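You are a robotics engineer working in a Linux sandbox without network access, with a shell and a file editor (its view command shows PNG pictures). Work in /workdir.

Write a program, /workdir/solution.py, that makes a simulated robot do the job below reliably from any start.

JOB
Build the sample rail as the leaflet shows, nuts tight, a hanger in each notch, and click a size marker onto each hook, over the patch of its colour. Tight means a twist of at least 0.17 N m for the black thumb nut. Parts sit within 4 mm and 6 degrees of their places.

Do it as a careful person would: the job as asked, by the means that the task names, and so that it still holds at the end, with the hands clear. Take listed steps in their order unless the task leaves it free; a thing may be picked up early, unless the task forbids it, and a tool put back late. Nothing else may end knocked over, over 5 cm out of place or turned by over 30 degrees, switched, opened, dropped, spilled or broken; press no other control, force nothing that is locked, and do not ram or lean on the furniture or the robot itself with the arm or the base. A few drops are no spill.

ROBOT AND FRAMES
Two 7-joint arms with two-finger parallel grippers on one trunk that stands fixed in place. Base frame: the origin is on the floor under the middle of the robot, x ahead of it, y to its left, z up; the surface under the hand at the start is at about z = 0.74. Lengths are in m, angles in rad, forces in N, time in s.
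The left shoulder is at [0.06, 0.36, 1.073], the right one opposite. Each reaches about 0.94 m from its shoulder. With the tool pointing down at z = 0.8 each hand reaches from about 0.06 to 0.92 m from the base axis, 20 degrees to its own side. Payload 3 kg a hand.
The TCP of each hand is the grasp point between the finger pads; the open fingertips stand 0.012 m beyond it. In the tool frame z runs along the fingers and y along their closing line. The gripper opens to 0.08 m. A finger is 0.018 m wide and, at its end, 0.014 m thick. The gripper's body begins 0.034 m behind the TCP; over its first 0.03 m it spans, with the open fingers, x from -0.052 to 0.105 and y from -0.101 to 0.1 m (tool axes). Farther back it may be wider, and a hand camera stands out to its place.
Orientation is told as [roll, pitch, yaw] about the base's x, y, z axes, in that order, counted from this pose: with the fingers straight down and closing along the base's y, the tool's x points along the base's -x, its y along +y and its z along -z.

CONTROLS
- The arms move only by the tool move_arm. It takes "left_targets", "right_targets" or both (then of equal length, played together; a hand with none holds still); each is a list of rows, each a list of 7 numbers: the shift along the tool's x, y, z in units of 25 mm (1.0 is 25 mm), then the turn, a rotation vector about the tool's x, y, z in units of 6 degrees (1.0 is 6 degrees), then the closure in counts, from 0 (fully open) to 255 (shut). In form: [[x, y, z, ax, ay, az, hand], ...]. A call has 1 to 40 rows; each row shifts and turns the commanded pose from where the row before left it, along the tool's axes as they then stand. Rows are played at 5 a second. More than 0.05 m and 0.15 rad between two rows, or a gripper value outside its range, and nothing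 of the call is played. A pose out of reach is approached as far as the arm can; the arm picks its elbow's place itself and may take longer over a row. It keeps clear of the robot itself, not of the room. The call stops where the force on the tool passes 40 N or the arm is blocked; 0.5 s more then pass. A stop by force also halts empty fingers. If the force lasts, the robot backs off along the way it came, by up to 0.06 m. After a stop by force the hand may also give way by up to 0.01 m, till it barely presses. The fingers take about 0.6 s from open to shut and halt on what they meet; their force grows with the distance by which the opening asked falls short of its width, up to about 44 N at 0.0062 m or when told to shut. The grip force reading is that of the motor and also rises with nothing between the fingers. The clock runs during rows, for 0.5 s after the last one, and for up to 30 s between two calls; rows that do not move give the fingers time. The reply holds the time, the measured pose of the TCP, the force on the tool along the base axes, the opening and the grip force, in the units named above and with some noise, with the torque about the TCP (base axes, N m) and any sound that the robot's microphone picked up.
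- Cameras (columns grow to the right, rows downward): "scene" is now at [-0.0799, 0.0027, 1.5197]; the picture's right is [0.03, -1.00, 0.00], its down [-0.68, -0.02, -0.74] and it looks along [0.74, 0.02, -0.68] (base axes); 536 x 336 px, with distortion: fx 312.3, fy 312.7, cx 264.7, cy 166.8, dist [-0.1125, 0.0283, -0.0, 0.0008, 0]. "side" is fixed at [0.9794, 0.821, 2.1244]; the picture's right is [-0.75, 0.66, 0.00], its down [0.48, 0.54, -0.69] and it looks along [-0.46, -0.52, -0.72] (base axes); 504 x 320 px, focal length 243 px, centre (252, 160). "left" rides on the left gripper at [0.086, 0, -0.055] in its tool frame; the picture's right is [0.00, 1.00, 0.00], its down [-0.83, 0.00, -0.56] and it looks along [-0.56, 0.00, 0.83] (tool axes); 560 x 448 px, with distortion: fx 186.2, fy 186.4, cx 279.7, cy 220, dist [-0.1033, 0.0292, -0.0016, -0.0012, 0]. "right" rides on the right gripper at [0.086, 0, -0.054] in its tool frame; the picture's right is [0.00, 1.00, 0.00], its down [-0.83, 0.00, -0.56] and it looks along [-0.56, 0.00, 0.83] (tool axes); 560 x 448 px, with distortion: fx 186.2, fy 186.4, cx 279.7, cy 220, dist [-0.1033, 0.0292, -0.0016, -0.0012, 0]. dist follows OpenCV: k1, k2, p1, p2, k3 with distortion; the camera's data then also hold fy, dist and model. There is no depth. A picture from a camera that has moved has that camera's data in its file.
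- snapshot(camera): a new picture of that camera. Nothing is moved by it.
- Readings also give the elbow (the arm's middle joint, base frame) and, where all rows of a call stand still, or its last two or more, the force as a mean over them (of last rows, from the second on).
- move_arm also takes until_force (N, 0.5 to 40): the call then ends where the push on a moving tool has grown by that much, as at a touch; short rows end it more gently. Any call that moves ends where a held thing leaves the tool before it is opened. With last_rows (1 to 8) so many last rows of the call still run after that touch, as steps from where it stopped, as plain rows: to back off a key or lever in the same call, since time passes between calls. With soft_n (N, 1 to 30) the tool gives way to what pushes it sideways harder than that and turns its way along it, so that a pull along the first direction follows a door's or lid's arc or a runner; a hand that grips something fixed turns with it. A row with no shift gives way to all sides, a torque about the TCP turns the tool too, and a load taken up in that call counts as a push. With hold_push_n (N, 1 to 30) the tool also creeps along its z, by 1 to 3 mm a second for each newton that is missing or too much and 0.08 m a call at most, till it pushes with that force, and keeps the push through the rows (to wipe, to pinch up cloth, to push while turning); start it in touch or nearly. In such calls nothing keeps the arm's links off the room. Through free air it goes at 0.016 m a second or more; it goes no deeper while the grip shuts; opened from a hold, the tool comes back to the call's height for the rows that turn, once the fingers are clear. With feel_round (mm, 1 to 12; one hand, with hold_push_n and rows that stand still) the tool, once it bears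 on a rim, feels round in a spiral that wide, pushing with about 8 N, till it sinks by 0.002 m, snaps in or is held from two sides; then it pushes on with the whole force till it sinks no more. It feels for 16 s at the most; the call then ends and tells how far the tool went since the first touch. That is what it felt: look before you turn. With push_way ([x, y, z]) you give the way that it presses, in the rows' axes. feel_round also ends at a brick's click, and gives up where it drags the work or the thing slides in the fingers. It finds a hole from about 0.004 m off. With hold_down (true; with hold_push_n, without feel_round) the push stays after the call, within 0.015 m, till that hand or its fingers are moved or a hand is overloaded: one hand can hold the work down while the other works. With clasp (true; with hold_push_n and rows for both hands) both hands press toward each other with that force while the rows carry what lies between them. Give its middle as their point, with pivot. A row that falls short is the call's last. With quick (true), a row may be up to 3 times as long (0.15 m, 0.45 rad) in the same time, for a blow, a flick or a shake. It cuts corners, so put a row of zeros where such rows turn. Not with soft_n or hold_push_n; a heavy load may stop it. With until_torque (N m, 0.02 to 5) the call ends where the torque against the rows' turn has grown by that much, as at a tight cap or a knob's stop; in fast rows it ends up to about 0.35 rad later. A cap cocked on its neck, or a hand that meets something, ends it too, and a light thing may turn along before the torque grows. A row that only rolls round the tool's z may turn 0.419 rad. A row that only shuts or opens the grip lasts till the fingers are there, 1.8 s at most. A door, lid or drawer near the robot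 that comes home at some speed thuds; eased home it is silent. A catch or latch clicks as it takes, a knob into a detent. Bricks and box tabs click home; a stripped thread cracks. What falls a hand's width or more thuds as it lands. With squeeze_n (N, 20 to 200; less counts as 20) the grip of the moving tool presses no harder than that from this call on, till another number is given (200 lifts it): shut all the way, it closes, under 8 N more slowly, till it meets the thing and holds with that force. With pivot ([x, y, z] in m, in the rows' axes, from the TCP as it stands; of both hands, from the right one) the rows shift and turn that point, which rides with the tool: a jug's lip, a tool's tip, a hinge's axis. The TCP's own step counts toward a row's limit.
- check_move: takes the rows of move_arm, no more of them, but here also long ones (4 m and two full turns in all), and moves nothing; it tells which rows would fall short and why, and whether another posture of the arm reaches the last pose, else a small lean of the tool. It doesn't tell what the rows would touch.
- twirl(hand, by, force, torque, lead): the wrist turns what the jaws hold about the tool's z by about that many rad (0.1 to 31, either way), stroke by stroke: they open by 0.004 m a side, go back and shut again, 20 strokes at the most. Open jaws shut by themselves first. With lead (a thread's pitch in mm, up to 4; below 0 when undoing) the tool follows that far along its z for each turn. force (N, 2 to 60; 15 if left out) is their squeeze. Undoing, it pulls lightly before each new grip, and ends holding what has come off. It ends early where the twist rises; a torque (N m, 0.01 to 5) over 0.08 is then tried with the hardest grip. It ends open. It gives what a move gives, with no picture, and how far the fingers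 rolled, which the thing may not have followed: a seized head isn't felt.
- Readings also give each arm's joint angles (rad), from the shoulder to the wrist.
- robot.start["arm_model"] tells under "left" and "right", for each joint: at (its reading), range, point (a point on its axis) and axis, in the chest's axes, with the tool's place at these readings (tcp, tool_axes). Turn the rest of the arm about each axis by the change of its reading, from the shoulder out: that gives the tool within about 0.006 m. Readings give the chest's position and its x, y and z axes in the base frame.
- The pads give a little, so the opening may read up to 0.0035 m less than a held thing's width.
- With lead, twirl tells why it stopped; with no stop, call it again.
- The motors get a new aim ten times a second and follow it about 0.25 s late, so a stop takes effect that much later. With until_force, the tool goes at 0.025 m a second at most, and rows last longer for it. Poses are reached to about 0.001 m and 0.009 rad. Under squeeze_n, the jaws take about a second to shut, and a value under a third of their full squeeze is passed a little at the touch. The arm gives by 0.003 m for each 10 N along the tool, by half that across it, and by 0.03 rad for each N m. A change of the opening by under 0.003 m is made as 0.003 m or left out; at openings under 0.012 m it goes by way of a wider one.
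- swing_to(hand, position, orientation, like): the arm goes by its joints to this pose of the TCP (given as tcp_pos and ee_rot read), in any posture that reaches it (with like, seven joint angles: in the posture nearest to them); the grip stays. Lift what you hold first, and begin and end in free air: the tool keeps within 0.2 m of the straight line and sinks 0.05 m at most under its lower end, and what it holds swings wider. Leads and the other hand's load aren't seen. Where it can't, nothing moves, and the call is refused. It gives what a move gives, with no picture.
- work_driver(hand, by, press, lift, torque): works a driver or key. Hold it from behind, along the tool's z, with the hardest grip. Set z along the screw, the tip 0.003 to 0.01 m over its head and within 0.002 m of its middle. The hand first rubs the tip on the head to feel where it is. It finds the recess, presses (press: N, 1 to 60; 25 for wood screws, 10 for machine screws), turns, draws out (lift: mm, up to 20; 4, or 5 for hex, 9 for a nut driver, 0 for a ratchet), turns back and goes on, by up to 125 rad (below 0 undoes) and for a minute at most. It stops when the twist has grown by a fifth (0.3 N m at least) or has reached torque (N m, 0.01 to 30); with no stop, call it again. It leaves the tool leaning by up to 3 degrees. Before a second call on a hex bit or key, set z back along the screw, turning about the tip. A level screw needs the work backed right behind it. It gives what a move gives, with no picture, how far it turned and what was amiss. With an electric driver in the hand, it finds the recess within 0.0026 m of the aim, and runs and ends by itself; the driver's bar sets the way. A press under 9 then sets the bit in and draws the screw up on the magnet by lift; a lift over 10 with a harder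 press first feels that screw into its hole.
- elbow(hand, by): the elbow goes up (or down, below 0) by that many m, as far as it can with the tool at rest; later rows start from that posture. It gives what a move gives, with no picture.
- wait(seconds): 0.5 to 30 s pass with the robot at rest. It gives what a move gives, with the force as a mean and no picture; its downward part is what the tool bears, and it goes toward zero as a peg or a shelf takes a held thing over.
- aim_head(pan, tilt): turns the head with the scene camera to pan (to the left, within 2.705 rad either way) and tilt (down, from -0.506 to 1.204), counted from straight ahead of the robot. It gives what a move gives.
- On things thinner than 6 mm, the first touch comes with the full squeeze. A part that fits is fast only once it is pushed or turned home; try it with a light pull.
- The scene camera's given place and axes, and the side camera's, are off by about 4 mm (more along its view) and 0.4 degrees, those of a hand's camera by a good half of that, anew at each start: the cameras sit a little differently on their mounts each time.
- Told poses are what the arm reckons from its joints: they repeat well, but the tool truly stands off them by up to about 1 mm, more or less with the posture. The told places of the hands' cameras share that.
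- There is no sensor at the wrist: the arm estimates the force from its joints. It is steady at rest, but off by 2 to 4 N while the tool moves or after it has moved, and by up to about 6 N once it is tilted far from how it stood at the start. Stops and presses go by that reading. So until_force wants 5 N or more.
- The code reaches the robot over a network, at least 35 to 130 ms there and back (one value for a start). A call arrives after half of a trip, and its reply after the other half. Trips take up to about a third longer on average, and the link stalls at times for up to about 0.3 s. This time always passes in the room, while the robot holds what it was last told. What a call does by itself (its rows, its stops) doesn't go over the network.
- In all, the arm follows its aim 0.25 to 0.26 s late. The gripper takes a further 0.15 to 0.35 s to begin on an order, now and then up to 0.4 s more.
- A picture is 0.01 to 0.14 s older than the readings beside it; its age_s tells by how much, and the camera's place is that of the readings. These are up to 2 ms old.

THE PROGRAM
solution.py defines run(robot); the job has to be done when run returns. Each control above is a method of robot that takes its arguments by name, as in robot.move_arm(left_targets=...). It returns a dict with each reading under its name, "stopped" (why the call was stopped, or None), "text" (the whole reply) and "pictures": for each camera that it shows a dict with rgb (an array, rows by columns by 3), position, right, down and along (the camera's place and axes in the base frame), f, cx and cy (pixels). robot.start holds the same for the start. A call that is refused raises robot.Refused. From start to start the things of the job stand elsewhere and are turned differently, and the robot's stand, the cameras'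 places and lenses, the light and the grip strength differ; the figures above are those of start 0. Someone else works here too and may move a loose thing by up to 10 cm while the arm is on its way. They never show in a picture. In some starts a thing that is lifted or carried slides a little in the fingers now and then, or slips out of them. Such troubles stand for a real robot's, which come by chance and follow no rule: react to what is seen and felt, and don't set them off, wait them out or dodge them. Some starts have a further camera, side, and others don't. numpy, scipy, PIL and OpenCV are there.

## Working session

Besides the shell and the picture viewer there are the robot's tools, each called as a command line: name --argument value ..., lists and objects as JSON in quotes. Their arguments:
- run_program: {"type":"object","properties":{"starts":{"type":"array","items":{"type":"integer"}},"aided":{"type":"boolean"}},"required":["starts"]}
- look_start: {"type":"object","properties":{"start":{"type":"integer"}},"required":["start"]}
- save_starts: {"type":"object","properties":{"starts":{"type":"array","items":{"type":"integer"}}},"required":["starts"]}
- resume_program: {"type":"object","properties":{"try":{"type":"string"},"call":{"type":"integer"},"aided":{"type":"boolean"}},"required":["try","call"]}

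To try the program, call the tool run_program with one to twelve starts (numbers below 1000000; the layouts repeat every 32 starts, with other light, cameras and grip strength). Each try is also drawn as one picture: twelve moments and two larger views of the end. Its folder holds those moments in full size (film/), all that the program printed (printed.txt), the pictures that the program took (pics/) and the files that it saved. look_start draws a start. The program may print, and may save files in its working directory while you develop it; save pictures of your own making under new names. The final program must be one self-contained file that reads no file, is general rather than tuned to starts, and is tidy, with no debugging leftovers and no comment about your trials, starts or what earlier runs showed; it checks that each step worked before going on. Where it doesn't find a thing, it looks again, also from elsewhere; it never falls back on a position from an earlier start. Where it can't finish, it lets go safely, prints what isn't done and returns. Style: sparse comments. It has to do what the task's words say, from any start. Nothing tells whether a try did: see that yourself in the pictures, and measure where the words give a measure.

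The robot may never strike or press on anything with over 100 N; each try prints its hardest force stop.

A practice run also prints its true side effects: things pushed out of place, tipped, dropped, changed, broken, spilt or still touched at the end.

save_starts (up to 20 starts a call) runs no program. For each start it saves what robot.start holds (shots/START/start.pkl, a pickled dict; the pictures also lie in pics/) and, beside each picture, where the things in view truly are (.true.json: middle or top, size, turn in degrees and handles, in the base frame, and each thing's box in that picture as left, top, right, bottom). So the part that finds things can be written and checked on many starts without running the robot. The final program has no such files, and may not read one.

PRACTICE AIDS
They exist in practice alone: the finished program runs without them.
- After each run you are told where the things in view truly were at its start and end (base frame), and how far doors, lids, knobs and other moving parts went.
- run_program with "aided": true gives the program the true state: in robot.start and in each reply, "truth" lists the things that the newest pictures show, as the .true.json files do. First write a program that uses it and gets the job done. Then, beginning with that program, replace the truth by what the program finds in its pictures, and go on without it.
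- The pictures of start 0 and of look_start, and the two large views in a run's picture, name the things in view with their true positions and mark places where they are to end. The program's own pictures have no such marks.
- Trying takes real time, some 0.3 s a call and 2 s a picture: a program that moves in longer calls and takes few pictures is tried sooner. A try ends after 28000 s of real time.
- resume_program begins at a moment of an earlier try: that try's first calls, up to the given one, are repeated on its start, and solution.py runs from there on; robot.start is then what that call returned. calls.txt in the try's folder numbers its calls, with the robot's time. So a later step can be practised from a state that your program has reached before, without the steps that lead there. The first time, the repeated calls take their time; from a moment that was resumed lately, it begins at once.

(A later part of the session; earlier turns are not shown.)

```bash
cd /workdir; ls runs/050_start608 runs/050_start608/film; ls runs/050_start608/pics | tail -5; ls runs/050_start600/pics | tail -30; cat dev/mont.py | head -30
```

```text
runs/050_start608:
calls.txt
film
film.png
pics
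printed.txt
solution.py

runs/050_start608/film:
00_0s.png
01_69s.png
02_123s.png
03_197s.png
04_309s.png
05_486s.png
06_658s.png
07_811s.png
08_950s.png
09_1134s.png
10_1314s.png
11_1478s.png
612_left.png
615_right.json
615_right.png
617_right.json
617_right.png
935_right.json
935_right.png
936_right.json
936_right.png
937_right.json
937_right.png
939_right.json
939_right.png
940_right.json
940_right.png
941_right.json
941_right.png
943_right.json
943_right.png
944_right.json
944_right.png
945_right.json
945_right.png
947_right.json
947_right.png
948_right.json
948_right.png
949_right.json
949_right.png
951_right.json
951_right.png
952_right.json
952_right.png
953_right.json
953_right.png
import sys,cv2,numpy as np,glob
def mont(files,out,cols=3,s=1.0,crop=None):
    ims=[]
    for f in files:
        im=cv2.imread(f) if isinstance(f,str) else f
        if crop: im=im[crop[1]:crop[3],crop[0]:crop[2]]
        im=cv2.resize(im,None,fx=s,fy=s,interpolation=cv2.INTER_CUBIC if s>=1 else cv2.INTER_AREA)
        if isinstance(f,str): cv2.putText(im,f.split('/')[-1][:-4],(3,14),0,0.5,(0,255,255),1)
        ims.append(im)
    H=max(i.shape[0] for i in ims);W=max(i.shape[1] for i in ims)
    o=np.zeros((H*((len(ims)+cols-1)//cols),W*cols,3),np.uint8)
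    for k,i in enumerate(ims): o[k//cols*H:k//cols*H+i.shape[0],k%cols*W:k%cols*W+i.shape[1]]=i
    cv2.imwrite(out,o)
if __name__=='__main__':
    import argparse
    a=argparse.ArgumentParser(); a.add_argument('f',nargs='+'); a.add_argument('-o',default='/workdir/tmp/a.png'); a.add_argument('-c',type=int,default=3); a.add_argument('-s',type=float,default=1); a.add_argument('-r',default=None)
    a=a.parse_args(); mont(a.f,a.o,a.c,a.s,[int(x) for x in a.r.split(',')] if a.r else None)
```

View /workdir/runs/050_start608/film.png

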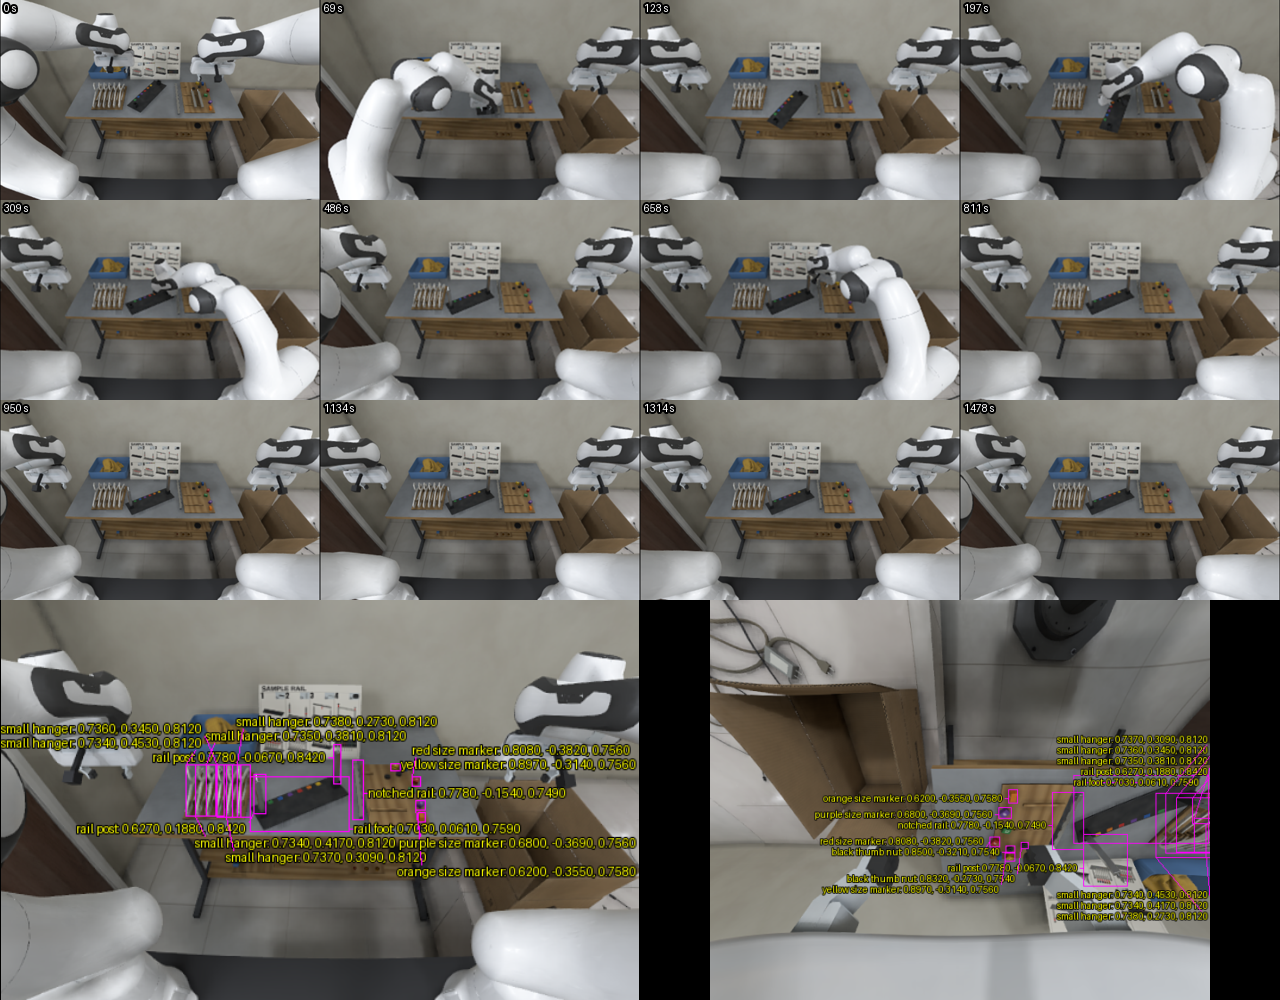

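```bash
cd /workdir && cat src/50_handling.py
```

```text
# ---------------------------------------------------------------- handling

PARK = (0.45, 0.5, 1.08)
SURVEYS = (((0.68, 0.38, 1.03), (0.66, 0.12, 1.02), (0.66, -0.08, 1.0), (0.69, -0.36, 1.0)),
           ((0.62, 0.28, 1.06), (0.56, 0.05, 1.0), (0.56, -0.2, 0.99), (0.76, -0.28, 0.99), (0.66, -0.48, 0.99)))
PECKS = np.array([(0, 0), (2, 0), (-2, 0), (0, 2), (0, -2), (3.5, 0), (-3.5, 0), (2, 2), (-2, -2), (2, -2), (-2, 2)]) * MM
HOVER = 45 * MM
TOUCH = 10


def on_fingertips(tool):
    """The tool pose shifted so that the shut fingers touch down at the origin."""
    tips = apply(tool, box((-9, 9), (-12, 12), (11.5,)) * MM)
    return frame(-tips[tips[:, 2] < tips[:, 2].min() + 0.1 * MM].mean(0)) @ tool


FINGERTIPS = [on_fingertips(tool_pose(0 * Z, way * DEG, lean * DEG) @ turn(Z, spin * DEG)) for lean in (0, 14, 27, 39, 50, 60)
              for way in range(0, 360, 30 if lean else 360) for spin in range(0, 360, 30)]


class Grip:
    """A way to take a thing: the pads shut along `axis` on `point`, with the fingertips `depth` past it.

    The hand comes from above, or from the thing's own direction `up`, and is tilted about the axis.
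    With a `skew` the pads are not square to the thing, and turn it as they shut.
    """

    def __init__(self, thing, point, axis, width, depth, tilt, cost=0.0, up=None, skew=0):
        self.thing, self.point, self.axis, self.width, self.depth = thing, point, axis, width, depth
        self.tilt, self.cost, self.up, self.skew = tilt * DEG, cost + abs(skew) / 4, up, skew * DEG
        self.span = width / np.cos(self.skew) + 20 * MM * abs(np.tan(self.skew))
        self.opening = max(self.span + 9 * MM, 20 * MM)

    @property
    def pose(self):
        across = self.thing.pose[:3, :3] @ self.axis
        if self.up is None:
            axes = rot(Z * (heading(across) - 90 * DEG + self.skew)) @ rot(X * np.clip(across[2], -10 * DEG, 10 * DEG))
        else:
            axes = self.thing.pose[:3, :3] @ np.c_[np.cross(self.axis, self.up), self.axis, self.up]
        rise = 12 * MM * np.cos(self.tilt) + 10 * MM * abs(np.sin(self.tilt)) - self.depth
        return frame(apply(self.thing.pose, self.point) + axes[:, 2] * rise, axes @ rot(Y * self.tilt) @ TOOL_DOWN)

    @property
    def fits(self):
        """Whether the open gripper keeps off the thing itself."""
        pieces, thing = gripper(shift(z=1) @ self.pose, self.opening), [(self.thing.shape, shift(z=1) @ self.thing.pose)]
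        return clearance(pieces[:2], thing) > -0.5 * MM and clearance(pieces[2:], thing) > 3 * MM

    def hold(self, tool):
        """The thing's pose in the tool's frame once the pads have shut on it."""
        hold = inv(tool) @ self.thing.pose
        point = apply(hold, self.point)
        return shift(y=-point[1]) @ turned_about(point, aligning(hold[:3, :3] @ self.axis, Y), hold)


class Worker:
    """Moves, looks, takes and sets down. `failed` lists the tool poses that led to trouble in this step."""

    def __init__(self, robot):
        self.body, self.scene = Body(robot), Scene()
        self.failed, self.bound_for = [], np.eye(4)

    def obstacles(self, arm, *skip):
        pieces, other = self.scene.others(arm.held, *skip), arm.other
        if other.held:
            pieces += gripper(other.aim, other.grip.width) + [(FOREARM, *other.chain.solve([other.aim])[2])]
        return pieces

    def awkwardness(self, arm, poses):
        """A cost for each tool pose, endless where the joints or the forearm have no room."""
        if not poses:
            return np.zeros(0)
        costs, obstacles = [], self.obstacles(arm)
        for pose, room, _, forearm in zip(poses, *arm.chain.solve(poses)):
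            free = clearance([(FOREARM, forearm)], obstacles, 40 * MM) if room > 0.04 and pose[2, 2] < 0.5 else 0
            twist = wrap(arm.lean_and_spin(pose)[1] - heading(pose[:3, 3] - arm.chain.shoulder))
            failures = sum(distance(pose, f) < 0.08 and np.linalg.norm(rotvec(inv(pose) @ f)) < 0.4 for f in self.failed)
            costs.append(3 * max(0.0, 1 - room / 0.35) ** 2 + 0.15 * twist ** 2 + (2 - free / (20 * MM)) ** 2 + 2 * failures
                         if free > 12 * MM else np.inf)
        return np.array(costs)

    def raised(self, arm, pose, height):
        """A pose lifted to a height, and drawn toward the shoulder as far as the reach demands."""
        if pose[2, 3] >= height:
            return pose
        inward = unit((arm.chain.shoulder - pose[:3, 3]) * (1, 1, 0))
        poses = [frame(inward * d + Z * (height - pose[2, 3])) @ pose for d in np.arange(0, 0.15, 0.015)]
        return poses[np.argmax(arm.chain.solve(poses)[0] > 0.04)]

    def lifted(self, arm, pose):
        return self.raised(arm, pose, pose[2, 3] + 25 * MM)

    def route(self, arm, goal):
        """The lowest way up, across and down on which the arm and its load keep clear, if there is one."""
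        obstacles = self.obstacles(arm)

        def room(pose, forearm):
            return clearance(arm.pieces(pose) + [(FOREARM, forearm)], obstacles)

        def clear(start, end, needed):
            poses = arm.way(start, end, np.clip(2 * needed, 7 * MM, 15 * MM), 0.1)
            reach, angles, forearms = arm.chain.solve([start, *poses])
            return reach.min() > min(reaches.min(), 0) - 0.3 and np.abs(np.diff(angles, axis=0)).max() < 1.5 \
                and all(room(*at) > needed for at in zip(poses, forearms[1:]))

        def way_out(pose, needed):
            steps = [pose, pose @ shift(z=-0.06), *(frame(rot(Z * k * 45 * DEG) @ X * d) @ pose for d in (0.06, 0.13) for k in range(8))]
            return next((s for s in steps if clear(s, self.raised(arm, s, 1.1), needed) and clear(pose, s, needed)), pose)

        reaches, _, ends = arm.chain.solve([arm.aim, goal])
        rooms = [room(*at) for at in zip((arm.aim, goal), ends)]
        if rooms[1] < -2 * MM:
            return None
        for margin, detour in ((15 * MM, False), (7 * MM, False), (7 * MM, True)):
            leaving, arriving = np.minimum(rooms, margin) - 2 * MM
            first, last = (way_out(arm.aim, leaving), way_out(goal, arriving)) if detour else (arm.aim, goal)
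            for height in np.r_[0, np.arange(min(first[2, 3], last[2, 3]) + 0.03, 1.25, 0.03)]:
                way = [arm.aim, first, self.raised(arm, first, height), self.raised(arm, last, height), last, goal]
                needs = (leaving, leaving, 15 * MM if height else max(min(leaving, arriving), 8 * MM), arriving, arriving)
                legs = [leg for leg in zip(way, way[1:], needs) if not np.allclose(*leg[:2])]
                if all(clear(*leg) for leg in sorted(legs, key=lambda leg: -leg[2])):
                    return [end for _, end, _ in legs] or [goal]
        return None

    def park(self, arm):
        place = np.multiply(PARK, (1, arm.outward, 1))
        if np.linalg.norm(arm.aim[:3, 3] - place) > 0.02:
            way = self.route(arm, tool_pose(place))
            if not way or arm.move(*way):
                back = arm.aim @ shift(z=-30 * MM)
                arm.move(back, self.raised(arm, back, 1.1), step=10 * MM)
                arm.move(tool_pose(place))
        wound_up = abs(arm.reading('joint angles')[2]) > 0.35
        if arm.pose[2, 3] > 1 and (wound_up or np.linalg.norm(arm.pose[:3, 3] - place) > 0.02):
            self.body.call('swing_to', hand=arm.side, position=list(place), orientation=[0, 0, 0], like=list(arm.chain.zero))
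            arm.aim = arm.pose

    def move(self, arm, *goals, **options):
        stopped = arm.move(*goals, **options)
        if stopped and (stopped != 'out of reach' or distance(arm.pose, goals[-1]) > 10 * MM):
            raise Trouble(f'the {arm.side} arm was stopped: {stopped}')

    def travel(self, arm, goal, rest=2):
        if not arm.other.held:
            self.park(arm.other)
        self.bound_for, way = goal, self.route(arm, goal)
        if not way:
            raise Trouble(f'there is no clear way for the {arm.side} arm')
        self.move(arm, *way, rest=rest)
        sag = arm.chain.forward(arm.chain.solve([goal])[1])[1][0, 3, 2] - arm.reading('elbow')[2]
        if sag > 15 * MM and not arm.held:
            self.body.call('elbow', hand=arm.side, by=float(sag))
            arm.move(arm.pose, rest=1)
        arm.aim = arm.pose

    def survey(self):
        """Finds everything on the table; looks again from elsewhere while a part is missing."""
        views = []
        for places in SURVEYS:
            for place in places:
                arm = self.body.nearer_arm(place)
                self.travel(arm, tool_pose(place))
                views.append(arm.look())
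            self.park(arm)
            try:
                self.scene.update(views, View(self.body.snapshot('scene')))
            except Trouble:
                if places is SURVEYS[-1]:
                    raise
                continue
            if not any(map(self.scene.lacks, PARTS)):
                return

    def look_at(self, arm, point, turned, back=55 * MM):
        """A free view of a point, with the camera swung by about `turned` degrees off the line from the shoulder."""
        def hidden(eye):
            return sum(shape.hides(apply(inv(pose), around), apply(inv(pose), eye), 0).mean()
                       for shape, pose in self.scene.others() if shape.gap(apply(inv(pose), point)) > 8 * MM)

        ahead, around = heading(point - arm.chain.shoulder), point + ring(8, 3, sides=6) * MM
        options = list(itertools.product(range(-80, 81, 20), (0, 15, 30), (0, 35, 70, 120, 170)))
        poses = [frame(point, rot(Z * ahead) @ rot(Y * -lean * DEG)) @ tool_pose(Z * (back + more * MM), (turned + swing) * DEG)
                 for swing, lean, more in options]
        costs = self.awkwardness(arm, poses) + np.abs(options) @ (0.04, 0.02, 0.02) + [4 * hidden((pose @ arm.lens)[:3, 3]) for pose in poses]
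        free = (poses[k] for k in np.argsort(costs) if costs[k] < np.inf and clearance(arm.pieces(poses[k]), self.obstacles(arm)) > 15 * MM)
        for pose in itertools.islice(free, 6):
            if self.route(arm, pose):
                self.travel(arm, pose)
                return arm.look()
        raise Trouble('a place is out of sight')

    def inspect(self, arm, thing, point=None, back=55 * MM):
        """Measures a thing from two sides, and the loose things next to it. Returns the views."""
        point = thing.centre if point is None else point
        if arm.gap < 0.05:
            arm.open()
        views = [self.look_at(arm, point, turned, back) for turned in (35, -35)]
        score = self.scene.refit(thing, views)
        if score > 0.3 and thing.certainty < 0.3:
            turned = wrap(heading(thing.pose[:3, 2]) - heading(point - arm.chain.shoulder), np.pi) / DEG
            views.append(self.look_at(arm, thing.centre, turned, 40 * MM))
            score = self.scene.refit(thing, views)
        if score < 0.33:
            raise Missing(thing)
        for other in self.scene.things:
            if other.shape in (NUT, MARKER) and not other.built and 0 < np.linalg.norm(other.centre - thing.centre) < 0.06:
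                self.scene.refit(other, views)
        return views

    @staticmethod
    def tightness(tools, opening, obstacles):
        """A cost for how near the gripper comes to things at these poses, endless where it touches."""
        room = min(clearance(gripper(tool, opening), obstacles, 8 * MM) for tool in tools)
        return ((8 * MM - room) / (4 * MM)) ** 2 if room > -0.5 * MM else np.inf

    def options(self, arm, grips, goals, also=()):
        """Grips with one of the thing's `goals` for each, as (cost, grip, goal) from the cheapest on.

        The thing has to pass the poses `also` as well. By then the other hand will be out of the way.
        """
        def strain(tools):
            return self.awkwardness(arm, [t @ shift(z=-back) for t in tools for back in (0, HOVER)]).reshape(-1, 2).max(1)

        def crowding(grip, tools):
            backed = [tool @ shift(z=-back) for tool in tools for back in (0, 0.012, 0.026, HOVER)]
            obstacles = self.obstacles(arm, grip.thing)
            return max(self.tightness(backed, grip.opening, obstacles), self.tightness(tools, grip.width, obstacles))

        def add(cost, *entry):
            if cost < np.inf:
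                heapq.heappush(queue, (cost, next(serial), *entry))

        queue, serial = [], itertools.count()
        for grip, cost in zip(grips, strain([grip.pose for grip in grips])):
            add(cost + grip.cost, 'take', grip, None)
        while queue:
            cost, _, check, grip, goal = heapq.heappop(queue)
            tool_at = inv(grip.hold(grip.pose))
            if not check:
                yield cost, grip, goal
            elif check == 'take' and grip.fits:
                add(cost + crowding(grip, [grip.pose]), 'carry', grip, None)
            with imagined(arm.other, grip=None):
                if check == 'carry':
                    tools, choices = [pose @ tool_at for pose in also], list(goals(grip))
                    cost += crowding(grip, tools) + strain(tools).max() if also else 0
                    for (extra, goal), more in zip(choices, strain([goal @ tool_at for _, goal in choices if cost < np.inf])):
                        add(cost + extra + more, 'leave', grip, goal)
                elif check == 'leave':
                    add(cost + crowding(grip, [goal @ tool_at]), None, grip, goal)

    def choose(self, arm, grips, goals, also=(), suits=lambda grip, goal: True):
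        """The cheapest of the options for which there is a way to the thing and on to its goal."""
        failures = collections.Counter()
        for cost, grip, goal in self.options(arm, grips, goals, also):
            if failures[grip] > 2:
                continue
            hold = grip.hold(grip.pose)
            with imagined(arm, opening=grip.opening):
                way = self.route(arm, grip.pose @ shift(z=-HOVER))
            with imagined(arm, aim=self.lifted(arm, grip.pose), grip=grip, hold=hold), imagined(arm.other, grip=None):
                way = way and self.route(arm, shift(z=30 * MM) @ goal @ inv(hold))
            if way and suits(grip, goal):
                return cost, grip, goal
            failures[grip] += 1
            if sum(failures.values()) > 15:
                break
        return np.inf, None, None

    def grasp(self, arm, grip, views=()):
        """Looks once more from just above, then shuts the fingers on the thing."""
        thing = grip.thing
        arm.open(grip.opening)
        self.travel(arm, grip.pose @ shift(z=-HOVER))
        view = arm.look()
        self.scene.refine(thing, [*views, view], 1 if views else 2)
        if fit(thing.shape, thing.pose, [view], 0.5, 0.2, others=self.obstacles(arm, thing), tries=4)[1] < 0.3:
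            raise Missing(thing)
        self.move(arm, grip.pose @ shift(z=-0.7 * HOVER), step=15 * MM)
        if arm.move(grip.pose, step=5 * MM, until_force=TOUCH):
            if distance(arm.pose, grip.pose) > 3 * MM:
                raise Trouble(f'something is in the way to the {thing.name}')
            arm.move(arm.pose @ shift(z=-1 * MM))
        tool = arm.pose
        arm.open(0, squeeze_n=200)
        if not grip.width - 3.5 * MM < arm.gap < grip.span + 2.5 * MM:
            arm.open(grip.opening)
            raise Trouble(f'the {thing.name} is not between the pads')
        arm.grip, arm.hold, arm.held_gap = grip, grip.hold(tool), arm.gap

    def take(self, arm, grip, views=()):
        self.grasp(arm, grip, views)
        grip.thing.home = grip.thing.pose
        self.move(arm, self.lifted(arm, arm.aim), step=12 * MM)

    def pick(self, thing, grips, goals, views=(), also=(), aids=()):
        """Takes a thing in a grip that suits one of its goals. Returns the arm and that goal.

        If it lies wrongly for that, the other hand first lifts it in one of the `aids` and holds it out.
        """
        nearer = self.body.nearer_arm(thing.centre)
        for arm in (nearer, nearer.other):
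            _, grip, goal = self.choose(arm, grips, goals, also)
            if grip:
                self.take(arm, grip, views)
                return arm, goal
        helper = self.hold_out(thing, aids, grips, goals, views, also)
        arm = helper.other
        _, grip, goal = self.choose(arm, grips, goals, also)
        if not grip:
            raise Trouble(f'the {arm.side} hand cannot take the {thing.name} over')
        self.grasp(arm, grip)
        self.release(helper, 70 * MM)
        thing.home = self.scene.upright_place(thing)
        self.park(helper)
        return arm, goal

    def hold_out(self, thing, aids, grips, goals, views, also):
        """Lifts a thing in one of the aids and holds it where the other hand can take it. Returns the arm."""
        def offers():
            for y, z, roll, yaw in itertools.product((-0.15, 0, 0.15), (1.02, 1.1), (0, 45, 90), range(0, 360, 90)):
                offer = shift(0.62, y, z) @ turn(X, helper.outward * roll * DEG) @ turn(Z, yaw * DEG)
                with imagined(thing, pose=offer):
                    free = clearance([(thing.shape, offer)], self.scene.others(thing)) > 20 * MM
                    cost = next(self.options(helper.other, grips, goals, also), [np.inf])[0] if free else np.inf
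                if cost < np.inf:
                    yield cost + 5 * (z - 1), offer

        def on_own_side(aid):
            tool_at = inv(aid.hold(aid.pose))
            return [(cost, offer) for cost, offer in offered if (offer @ tool_at)[1, 2] * helper.outward < 0.1]

        def taken_over(aid, offer):
            with imagined(helper, aim=offer @ inv(aid.hold(aid.pose)), grip=aid), imagined(thing, pose=offer):
                return self.choose(helper.other, grips, goals, also)[1]

        apart = [aid for aid in aids if any(clearance(gripper(shift(z=1) @ aid.pose, aid.opening),
                                                      gripper(shift(z=1) @ g.pose, g.opening)) > 15 * MM for g in grips)]
        nearer = self.body.nearer_arm(thing.centre)
        for helper in (nearer, nearer.other):
            if next(self.options(helper, apart, lambda aid: [(0, shift(z=0.1) @ thing.pose)]), None):
                offered = list(offers())
                _, aid, offer = self.choose(helper, apart, on_own_side, suits=taken_over)
                if aid:
                    self.take(helper, aid, views)
                    self.travel(helper, offer @ inv(helper.hold))
                    self.check_hold(helper)
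                    thing.pose = helper.pose @ helper.hold
                    return helper
        if thing.shape is HANGER and not thing.stands:
            self.draw_out(thing, aids, views)
        self.bound_for = frame(thing.centre)
        raise Trouble(f'no grip on the {thing.name} will do')

    def check_hold(self, arm):
        """Notices if the held thing has slid in the fingers. Returns the view."""
        thing = arm.held
        if arm.gap < max(arm.grip.width - 6 * MM, 1 * MM):
            raise Trouble(f'the {thing.name} slipped out')
        if thing.shape is HANGER and not arm.grip.point.any() and arm.held_gap - arm.gap > 0.2 * MM:
            # The camera sees a hook edge-on, but the pads close in as its thin top slides down between them.
            arm.hold, arm.held_gap = arm.hold @ shift(z=-2.2 * MM - 2.1 * (arm.held_gap - arm.gap)), arm.gap
        view = arm.look()
        known = view.tool @ arm.hold
        shifts = 1 + 1.7 * np.abs(view.tool[2, :3])
        pose, score = fit(thing.shape, known, [view], shifts * (1, 0.2, 1), (0.2, 2 + 2 * (thing.shape.radius < 0.03), 0.2), view.tool)
        GAIN[:] = score, fit(thing.shape, known, [view], 0.3, 0.1, view.tool, tries=4)[1]  #dev
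        if score > max(fit(thing.shape, known, [view], 0.3, 0.1, view.tool, tries=4)[1] + 0.1, 0.3):
            arm.hold = inv(view.tool) @ pose
        view.blocks.append((thing.shape, view.tool @ arm.hold))
        return view

    def bring(self, arm, pose):
        """Takes the held thing exactly to a pose near by."""
        self.move(arm, pose @ inv(arm.hold), step=15 * MM)
        arm.settle(pose @ inv(arm.hold))

    def insert(self, arm, goal, entry):
        """Lowers the held thing into a seat that it meets `entry` above its goal; where it bears on the rim,
        tries the places around. Returns the goal as found."""
        def left():
            return (arm.pose @ arm.hold)[2, 3] - goal[2, 3]

        across = unit(arm.aim[:3, 1] * (1, 1, 0))
        for peck in PECKS:
            aimed = frame(peck @ [np.cross(across, Z), across]) @ goal
            self.bring(arm, shift(z=entry + 4 * MM) @ aimed)
            stopped = arm.move(shift(z=-left() - 3 * MM) @ arm.aim, step=min(entry / 4, 4 * MM), until_force=8)
            arm.aim = arm.pose
            if 'left the tool' in str(stopped):
                break
            if left() < min(0.62 * entry, 8 * MM):
                return aimed
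            self.move(arm, shift(z=entry + 6 * MM - left()) @ arm.aim, step=10 * MM, rest=1)
            self.check_hold(arm)
        raise Trouble(f'the {arm.held.name} does not go into its seat')

    def release(self, arm, back=HOVER):
        arm.held.pose = arm.pose @ arm.hold
        opening, arm.grip = arm.grip.opening, None
        arm.open(opening)
        arm.move(arm.aim @ shift(z=-back), step=20 * MM)

    def set_down(self, arm, goal):
        self.travel(arm, shift(z=30 * MM) @ goal @ inv(arm.hold))
        self.check_hold(arm)
        self.bring(arm, shift(z=30 * MM) @ goal)
        if arm.move(goal @ inv(arm.hold), step=3 * MM, until_force=7):
            arm.move(shift(z=1 * MM) @ arm.pose)
        self.release(arm)

    def cramp(self, place):
        """A cost for how far out and how near to tall things a place lies."""
        return (max(self.body.nearer_arm(place).range_to(place) - 0.7, 0) - min(self.scene.elbow_room(place), 0.15)) / (8 * MM)

    def draw_out(self, hanger, grips, views):
        """Lays a fallen hanger down in the open, or drags it that way if no grip reaches it."""
        others, places = self.scene.others(hanger), []
        spots = Grid((self.scene.front + 0.1, -0.45), (0.8, 0.55), 0.04).at(TABLE).reshape(-1, 3)
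        for spot, yaw in itertools.product(sorted(spots, key=self.cramp)[:20], range(0, 360, 60)):
            level = flat(*spot[:2], 0, yaw * DEG) @ resting(HANGER, turn(X, np.sign(hanger.pose[2, 1]) * 90 * DEG), 0)
            lifts = [lift for lift in np.arange(3, 30, 8) * MM if clearance([(HANGER, shift(z=lift) @ level)], others) > 0]
            places += [(self.cramp(spot) + 100 * lift, shift(z=lift) @ level) for lift in lifts[:1]]
        for arm in self.body.arms:
            _, grip, place = self.choose(arm, grips, lambda grip: places)
            if grip:
                self.take(arm, grip, views)
                return self.set_down(arm, place)
        return self.drag(hanger) if abs(hanger.pose[2, 1]) > 0.9 else None

    def drags(self, hanger):
        """Ways to slide a flat hanger toward open space under the shut fingertips, as (cost, arm, tool pose, shift)."""
        def room(move):
            moved = [(HANGER, frame(move + 4 * MM * Z) @ hanger.pose)]
            return min(clearance(moved, others, 0), bounds(moved)[0, 0, 0] - self.scene.front - 25 * MM)

        others = self.scene.others(hanger)
        ways = [list(itertools.takewhile(lambda move: room(move) > room(0 * X) - 1 * MM, np.outer(range(11), step)))
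                for step in ring(15, 0, sides=16)[1:] * MM]
        ways = [(way, np.array([self.cramp(hanger.centre + move) for move in way]) - self.cramp(hanger.centre)) for way in ways]
        ways = [(way, gains) for way, gains in ways if gains.min() < -1]
        tools = [frame(place + 3.5 * MM * Z) @ attitude for place in apply(hanger.pose, HANGER_CORE[::2]) for attitude in FINGERTIPS]
        tools = [tool for tool in tools if clearance(gripper(tool, 0), others, 4 * MM) > 3 * MM]
        for arm in self.body.arms:
            costs = self.awkwardness(arm, tools)
            for k in np.argsort(costs)[:min(np.isfinite(costs).sum(), 60)]:
                for way, gains in ways:
                    poses = [frame(move) @ tools[k] for move in way]
                    strain = self.awkwardness(arm, poses) + [self.tightness([pose], 6 * MM, others) for pose in poses]
                    totals = np.maximum.accumulate(strain) / 2 + np.where(gains < -1, gains, np.inf)
                    if totals.min() < np.inf:
                        yield totals.min(), arm, tools[k], way[totals.argmin()]

    def drag(self, hanger):
        """Draws a flat hanger that no grip reaches toward open space, if there is a way."""
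        for _, arm, tool, move in sorted(self.drags(hanger), key=lambda drag: drag[0])[:30]:
            above = shift(z=10 * MM) @ tool
            with imagined(arm, opening=0), imagined(arm.other, grip=None):
                reached = self.route(arm, above) and self.route(arm, frame(move) @ above)
            if reached:
                arm.open(0)
                self.travel(arm, above)
                arm.settle(above)
                if arm.move(shift(z=-8 * MM) @ tool, step=2 * MM, until_force=6):
                    arm.move(arm.aim, arm.aim, frame(move) @ arm.aim, step=3 * MM, hold_push_n=8, push_way=(-arm.aim[2, :3]).tolist())
                arm.aim = arm.pose
                self.move(arm, shift(z=12 * MM) @ arm.aim, step=6 * MM)
                break

    def put_back(self, arm):
        """Returns the held thing to where it lay; if that fails, lowers it onto what is below."""
        thing, goals = arm.held, []
        home, thing.home = thing.home, None
        if home is not None:
            goals = [turned_about(apply(home, thing.shape.middle), rot(Z * yaw), home) for yaw in (0, np.pi)]
        for goal in goals:
            tool = goal @ inv(arm.hold)
            if self.awkwardness(arm, [tool])[0] + self.tightness([tool], arm.grip.opening, self.obstacles(arm)) < np.inf:
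                return self.set_down(arm, goal)
        arm.move(shift(z=TABLE - arm.aim[2, 3]) @ arm.aim, step=5 * MM, until_force=7)
        return self.release(arm)

    def recover(self):
        """Leaves both hands empty and clear."""
        for arm in self.body.arms:
            arm.aim = arm.pose
            if arm.held and arm.held.name != 'foot' and arm.gap < 1 * MM:
                self.scene.things.remove(arm.held)
            if arm.held and (arm.held.name == 'foot' or arm.gap < 1 * MM):
                self.release(arm, 20 * MM)
        for arm in sorted(self.body.arms, key=lambda arm: bool(arm.held)):
            if arm.held:
                self.put_back(arm)
            self.park(arm)
            arm.open()
GAIN = [0, 0]  #dev
```

```bash
cd /workdir && sed -n 1,30p src/70_job.py; echo ...; sed -n '/def walk/,/def nudge/p' src/70_job.py
```

```text
# ---------------------------------------------------------------- the job

SOCKETS = {1: -SOCKET_X, 2: SOCKET_X}
POST_SEAT, NUT_ENTRY, MARKER_SEAT, MARKER_ENTRY = 9 * MM, 6 * MM, 16 * MM, 7 * MM
RAIL_HEIGHT = TABLE + POST_SEAT + POST_LENGTH
THREADED, STROKE, TWIST = 24 * MM, 2.6, 0.25
MARKER_FACES = [(Y, 16), (X, 28), (Z, 20)]
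NUT_FACES = [(axis, 24) for axis in ring(1, 0, sides=24)[:12]] + [(Z, 12)]
TRIES = 12


def spun(pose, count, cost=0.0):
    return [(cost, pose @ turn(Z, k * 2 * np.pi / count)) for k in range(count)]


def tilts(low, high, ease, best=0):
    return [(tilt, abs(abs(tilt) - best) / ease) for tilt in range(low, high + 1, 10)]


def turns_left(pose):
    """How many quarter turns it takes to stand a small part upright."""
    return 1 if np.abs(pose[2, :3]).argmax() < 2 else 0 if pose[2, 2] > 0 else 2


def bar_grips(thing, points, faces, depth, leans, up=None, skews=(0,)):
    """Grips across a bar; `points` pairs places (mm) with their costs, `faces` axes with the widths along them."""
    return [Grip(thing, np.multiply(point, MM), sign * axis, width * MM, depth * MM, tilt, cost + extra, up, skew)
            for axis, width in faces if up is not None or abs(thing.pose[2, :3] @ axis) < 0.6
...
    def walk(self, foot, end, drive, angle):
        """Lifts one end of the foot a little by its socket and moves it."""
        socket, others = np.array([end * SOCKET_X, 0, SOCKET_TOP]), self.scene.others(foot)
        grips = [grip for axis, cost in ((X, not drive), (Y, 2 * bool(drive)))
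                 for grip in bar_grips(foot, [(socket / MM, cost)], [(axis, 27)], 23, [(t, abs(t) / 30) for t in (0, -15, 15, -28, 28)])]
        for share in (1, 0.6, 0.3):
            way, options = foot_way(foot.pose, end, share * drive, share * angle), []
            for arm, grip in itertools.product(self.body.arms, grips):
                tools = [pose @ inv(foot.pose) @ grip.pose for pose in (*way[::4], way[-1])]
                if np.abs(np.diff([arm.lean_and_spin(tool)[1] for tool in tools])).max() < 1:
                    cost = grip.cost + self.awkwardness(arm, tools).max()
                    if cost < np.inf:
                        options.append((cost + self.tightness(tools, 0.045, others), arm, grip))
            cost, arm, grip = min(options, key=lambda option: option[0], default=(np.inf, None, None))
            if cost < np.inf:
                break
        else:
            raise Trouble('no grip on the foot will do')
        grip.opening = 0.045
        self.grasp(arm, grip)
        way, hand = foot_way(foot.pose, end, share * drive, share * angle), inv(foot.pose) @ arm.aim
        half, lifted = (shift(-end * HEEL) @ turn(Y, -end * tilt * DEG) @ shift(end * HEEL) @ hand for tilt in (1.4, 2.8))
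        stopped = arm.play([way[0] @ half, way[0] @ lifted, *(pose @ lifted for pose in way)])
        arm.move(arm.aim @ inv(lifted) @ hand, step=4 * MM)
        arm.hold = inv(arm.pose) @ flat(*(arm.pose @ arm.hold)[:2, 3], TABLE, heading((arm.pose @ arm.hold)[:3, 0]))
        self.release(arm)
        view = self.look_at(arm, apply(foot.pose, socket / 3), 0, 0.12)
        foot.pose, score = best_fit(FOOT, [foot.pose, *way[:-1]], [view], (5, 5, 0), (0, 0, 1.5), others)
        if stopped or score < 0.3:
            raise Trouble('the foot did not follow')

    def set_post(self, number):
        foot = self.scene.the('foot')
        if seated := self.found_seated('post', POST, foot.pose @ shift(SOCKETS[number], 0, POST_SEAT)):
            return seated
        socket = apply(foot.pose, (SOCKETS[number], 0, SOCKET_TOP))
        self.inspect(self.body.nearer_arm(socket), foot, socket)
        seat = foot.pose @ shift(SOCKETS[number], 0, POST_SEAT)
        post, arm = self.fetch('post', seat)
        views = self.inspect(arm, post, apply(post.pose, Z * 0.11), 0.08)
        grips = bar_grips(post, [(Z * 146, 0), (Z * 120, 1), (Z * 95, 2)], [(X, 18), (Y, 18)], 8, tilts(-30, 30, 15, 10))
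        return self.deliver(*self.pick(post, grips, lambda grip: spun(seat, 4), views), seat, SOCKET_TOP - POST_SEAT)

    def stud(self, number):
        """The tip of a post's stud, measured anew."""
        post, tip = self.done['post', number], Z * (POST_LENGTH + STUD_LENGTH)
        self.inspect(self.body.nearer_arm(post.centre), post, apply(post.pose, tip), 45 * MM)
        return apply(post.pose, tip)

    def lay_rail(self):
        first, second = map(self.stud, SOCKETS)
        seat = flat(*(first + second)[:2] / 2, RAIL_HEIGHT, heading(second - first))
        if seated := self.found_seated('rail', RAIL, seat):
            return seated
        rail, arm = self.fetch('rail', seat)
        views = self.inspect(arm, rail, back=0.1)
        leans = tilts(-30, 30, 20)
        grips = bar_grips(rail, [((x, 0, 7), abs(x) / 30) for x in (0, -20, 20, -40, 40)], [(Y, 8.4)], 4, leans, Z)
        sideways = bar_grips(rail, [((x, 0, 9), abs(x) / 60) for x in (0, -40, 40, -80, 80)], [(Z, 18), (Y, 8.4)], 4, leans)
        arm, goal = self.pick(rail, grips + sideways * int(abs(rail.pose[2, 1]) > 0.7), lambda grip: spun(seat, 2), views, aids=sideways)
        return self.deliver(arm, goal, seat, STUD_LENGTH)

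    def set_nut(self, number):
        """A nut goes on hub first; one that cannot be turned over holds the other way up as well."""
        def goals(grip):
            return spun(seat, 12) + spun(seat @ turn(X, np.pi), 12) * (len(self.failed) > 1)

        seat = flat(*self.stud(number)[:2], RAIL_HEIGHT + STUD_LENGTH + NUT_HEIGHT / 2 - NUT_ENTRY, 0)
        if seated := self.found_seated('nut', NUT, shift(z=-NUT_ENTRY / 2) @ seat):
            return seated
        nut, grips, views = self.prepare('nut', seat, lambda nut: wide_grips(nut, (6.5, 3.5, 1), 25), goals)
        arm, goal = self.pick(nut, grips, goals, views)
        return self.deliver(arm, goal, goal, NUT_ENTRY)

    def straddle(self, arm, place, yaw, opening):
        """Lowers the open fingers around a small part. Returns the tool's pose."""
        tool = tool_pose(place + Z * 9 * MM, yaw)
        arm.open(opening)
        self.travel(arm, shift(z=30 * MM) @ tool)
        self.move(arm, tool, step=5 * MM, until_force=TOUCH)
        arm.settle(tool)
        return tool

    def tighten(self, number):
        """Turns a nut down stroke by stroke, with the fingertips just above the rail's teeth."""
        nut, seat = self.done['nut', number], RAIL_HEIGHT + EYE_HEIGHT + NUT_HEIGHT / 2
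        arm = self.body.nearer_arm(nut.centre)
        self.inspect(arm, nut, back=45 * MM)
        tool = self.straddle(arm, np.r_[nut.centre[:2], seat + 3.7 * MM], arm.middle_spin(nut.centre) + STROKE / 2, 38 * MM)
        for _ in range(24):
            stopped = self.body.call('twirl', hand=arm.side, by=STROKE, force=15, torque=TWIST, lead=1.0)['stopped']
            arm.aim = arm.pose
            if stopped:
                break
            self.move(arm, tool, rest=1)
            arm.settle(tool, 0.8 * MM)
        self.move(arm, shift(z=HOVER) @ arm.aim, step=20 * MM)
        if 'rose to the torque' not in str(stopped):
            raise Trouble(f'the nut is not tight: {stopped}')
        return self.accept(arm, nut, frame((*arm.aim[:2, 3], seat), nut.toppled[:3, :3]), (5 * MM, 5 * MM, 2.5 * MM))

    def notch(self, number):
        """A hanger's pose in a notch, as nearly over its patch as the play allows. Its hook opens away from the patch."""
        rail = self.done['rail',].pose
        patch = apply(inv(rail) @ self.scene.the('foot').pose, PATCHES[number])
        along = np.clip(patch[0], NOTCHES[number] - 1 * MM, NOTCHES[number] + 1 * MM)
        return flat(*apply(rail, X * along)[:2], RAIL_HEIGHT + NOTCH_FLOOR, heading(rail[:3, 1]))

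    def hang(self, number):
        """Threads a hanger under the rail at a free notch that the arm reaches, and slides it along to its own."""
        rail = self.done['rail',]
        rail_views = self.inspect(self.body.nearer_arm(rail.centre), rail, back=0.08)
        seat = self.notch(number)
        if seated := self.found_seated('hanger', HANGER, seat):
            return seated
        hanger, arm = self.fetch('hanger', seat)
        views = () if hanger.stands else self.inspect(arm, hanger, back=0.1)
        before, others = seat @ shift(-35 * MM, 0, THREADED), self.scene.others(hanger)

        def threading(entry):
            return [entry, entry @ turn(Y, -30 * DEG) @ shift(50 * MM), before]

        def entries(grip):
            tool_at = inv(grip.hold(grip.pose))
            for k in range(6):
                if not any(('hanger', j) in self.done for j in range(min(k, number), max(k, number) + 1)):
                    entry = self.notch(k) @ shift(-85 * MM, 0, THREADED) @ turn(Y, 30 * DEG)
                    yield 0.1 * abs(k - number) + self.tightness([threading(entry)[1] @ tool_at], grip.width, others), entry

        arm, entry = self.pick(hanger, hook_grips(hanger), entries, views, [shift(z=8 * MM) @ seat, before],
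                               frame_grips(hanger, self.scene))
        self.travel(arm, entry @ inv(arm.hold), 0)
        way_in = threading(entry)
        try:
            self.move(arm, *(pose @ inv(arm.hold) for pose in way_in), step=25 * MM, rest=2)
            self.scene.refine(rail, [*rail_views, self.check_hold(arm)])
            self.hook_on(arm, self.notch(number))
        except Trouble:
            if arm.gap > 1 * MM:
                arm.move(*(pose @ inv(arm.hold) for pose in (seat @ shift(-6 * MM, 0, THREADED), *way_in[::-1])), step=15 * MM)
            raise
        self.release(arm)
        return self.accept(arm, hanger, seat, 6 * MM)

    def hook_on(self, arm, seat):
        self.bring(arm, seat @ shift(-25 * MM, 0, THREADED))
        for x, z, allowance in ((-6 * MM, THREADED, 3 * MM), (0, 15 * MM, 4 * MM), (0, 8 * MM, 10 * MM)):
            tool = seat @ shift(x, 0, z) @ inv(arm.hold)
            if arm.move(tool, step=4 * MM, until_force=8):
                if distance(arm.pose, tool) > allowance or arm.gap < 1 * MM:
                    raise Trouble('the hanger does not go into its notch')
                arm.move(shift(z=1 * MM) @ arm.pose)

    def free_spots(self, arm, part):
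        """Places on the table or the board where a leaning hand can set a small part down and take it again."""
        room, others, spots = Shape([drum(30, 2, 30)], step=6), self.scene.others(part), []
        low, high = self.scene.the('board').centre[1] - 0.1, self.scene.the('rack').centre[1]
        for place in Grid((self.scene.front + 0.06, low), (0.85, high), 0.025).at(TABLE).reshape(-1, 3):
            levels = self.scene.support(place + box((-22, 22), (-22, 22), (0,)) * MM)
            place[2] += levels.max()
            if 0.45 < arm.range_to(place) < 0.76 and not np.ptp(levels) and clearance([(room, frame(place))], others) > 1 * MM:
                spots.append(place)
        tools = [tool_pose(place + Z * 15 * MM, heading(place - arm.chain.shoulder), pitch * DEG) for place in spots for pitch in (-30, 0, 40)]
        costs = self.awkwardness(arm, tools) + [self.tightness([tool], 0.04, others) for tool in tools] if tools else []
        costs = np.minimum(costs, 4).reshape(-1, 3) @ (2, 2, 1) + [
            2 * np.linalg.norm(place - part.centre) - 25 * min(self.scene.elbow_room(place), 0.18) for place in spots]
        return [spots[k] for k in np.argsort(costs)[:15:3]]

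    @staticmethod
    def turnings(grip, spots, most_left):
        """Poses to let a part go in, so that at most so many quarter turns are left to stand it up, with their costs."""
        hold, attitudes = grip.hold(grip.pose), []
        for tilt in range(-30, 51, 5):
            tool = tool_pose((0, 0, 0), 0, tilt * DEG)
            topple = np.arccos(np.abs((tool @ hold @ turn(Z, heading(grip.axis)))[2, :3]).max().clip(0, 1)) / DEG
            on_edge = grip.thing.shape is NUT and turns_left(tool @ hold)
            if topple < (13 if on_edge else 26) and turns_left(tool @ hold) <= most_left:
                lowest = bounds([(grip.thing.shape, tool @ hold), *gripper(tool, grip.opening)[:2]])[:, 0, 2]
                fall = (lowest[0] - lowest.min()) / (3 * MM)
                attitudes.append(((topple / 15) ** 2 + (tilt / 50) ** 2 + fall ** 2, shift(z=1 * MM - lowest.min()) @ tool @ hold))
        yaw = heading(grip.pose[:3, 1]) - 90 * DEG
        return [(cost + 0.1 * rank + 0.3 * spin ** 2, flat(*spot, yaw + spin) @ attitude)
                for cost, attitude in sorted(attitudes, key=lambda a: a[0])[:2]
                for rank, spot in enumerate(spots) for spin in np.arange(-180, 180, 30) * DEG]

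    def turn_up(self, arm, part, views):
        """Gives a small part a quarter turn toward upright, or else moves it to where the next step can be done."""
        def upward(grip):
            return self.turnings(grip, spots, left - 1)

        def nearer(grip):
            return places + [(cost + 40, goal) for cost, goal in self.turnings(grip, spots, 2)]

        spots, left = self.free_spots(arm, part), turns_left(part.pose)
        if left and any(self.choose(hand, wide_grips(part), upward)[1] for hand in self.body.arms):
            return self.set_down(*self.pick(part, wide_grips(part), upward, views))
        places = []
        for spot, yaw in itertools.product(spots, range(0, 360, 45)):
            place = flat(*spot[:2], 0, yaw * DEG) @ resting(part.shape, frame(axes=part.toppled[:3, :3]), spot[2] - TABLE)
            with imagined(part, pose=place):
                cost = self.choose(arm, wide_grips(part), upward)[0] if left else 0
            if cost < np.inf:
                places.append((cost, place))
            if yaw == 315 and len(places) > 3:
                break
        skews = (0, -15, 15, -30, 30) if part.shape is MARKER else (0,)
        return self.set_down(*self.pick(part, wide_grips(part, skews=skews), nearer, views))

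    def prepare(self, name, seat, grips_on, goals):
        """Turns or moves a small part till it can be taken to its seat. Returns it with its grips and its views."""
        for _ in range(6):
            part, arm = self.fetch(name, seat)
            views = self.inspect(arm, part)
            if any(self.choose(hand, grips_on(part), goals)[1] for hand in self.body.arms):
                return part, grips_on(part), views
            self.turn_up(arm, part, views)
        raise Trouble(f'the {name} does not come to stand upright')

    def mark(self, number):
        hanger, colour = self.done['hanger', number], self.scene.patches[number]

        def seat():
            return flat(*apply(hanger.pose, Z * MARKER_SEAT), heading(hanger.pose[:3, 0]))

        def goals(grip):
            return spun(seat(), 2, grip.width / 0.012)

        if seated := self.found_seated(colour, MARKER, seat()):
            self.tap(self.body.nearer_arm(seated.centre), seated)
            return seated
        marker, grips, views = self.prepare(colour, seat(), marker_grips, goals)
        hook_views = self.inspect(self.body.nearer_arm(marker.centre), hanger, hanger.pose[:3, 3], 45 * MM)
        arm, goal = self.pick(marker, grips, goals, views)
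        self.travel(arm, shift(z=35 * MM) @ goal @ inv(arm.hold))
        flip = inv(seat()) @ goal
        self.scene.refine(hanger, [*hook_views, self.check_hold(arm)])
        self.body.heard = ''
        goal = self.insert(arm, seat() @ flip, MARKER_ENTRY)
        self.press(arm, goal @ inv(arm.hold), 19)
        self.release(arm, 30 * MM)
        arm.open()
        self.accept(arm, marker, seat())
        if 'snap' not in self.body.heard:
            self.tap(arm, marker)
        if 'snap' not in self.body.heard:
            raise Missing(marker)
        return marker

    def tap(self, arm, marker):
        """Presses a marker home with the shut fingertips."""
        top = marker.centre + Z * (MARKER.half[2] + 12 * MM)
        tools = [tool_pose(top, heading(marker.pose[:3, 0]) + yaw * DEG, pitch * DEG) for yaw in range(0, 360, 90) for pitch in (0, -10, 10)]
        tool = tools[np.argmin(self.awkwardness(arm, tools) + [0, 1, 1] * 4)]
        arm.open(0)
        self.travel(arm, shift(z=20 * MM) @ tool)
        self.body.heard = ''
        self.press(arm, tool, 31)
        self.move(arm, self.lifted(arm, arm.aim), step=20 * MM)
        arm.open()

    def press(self, arm, tool, force):
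        """Presses down at about this tool pose till a snap is heard or the force is reached, then eases off."""
        if 'snap' not in self.body.heard:
            arm.move(shift(z=-1 * MM) @ tool, step=2.5 * MM, until_force=8)
        for _ in range(14):
            missing = force - arm.reading('ft_force')[2]
            if 'snap' in self.body.heard or missing < 1:
                break
            if arm.move(shift(z=-np.clip(missing / 2.5, 1, 2.5) * MM) @ arm.aim, rest=1):
                break
        arm.move(arm.pose, step=5 * MM)

    def nudge(self, arm, place, yaw, opening, gap):
```

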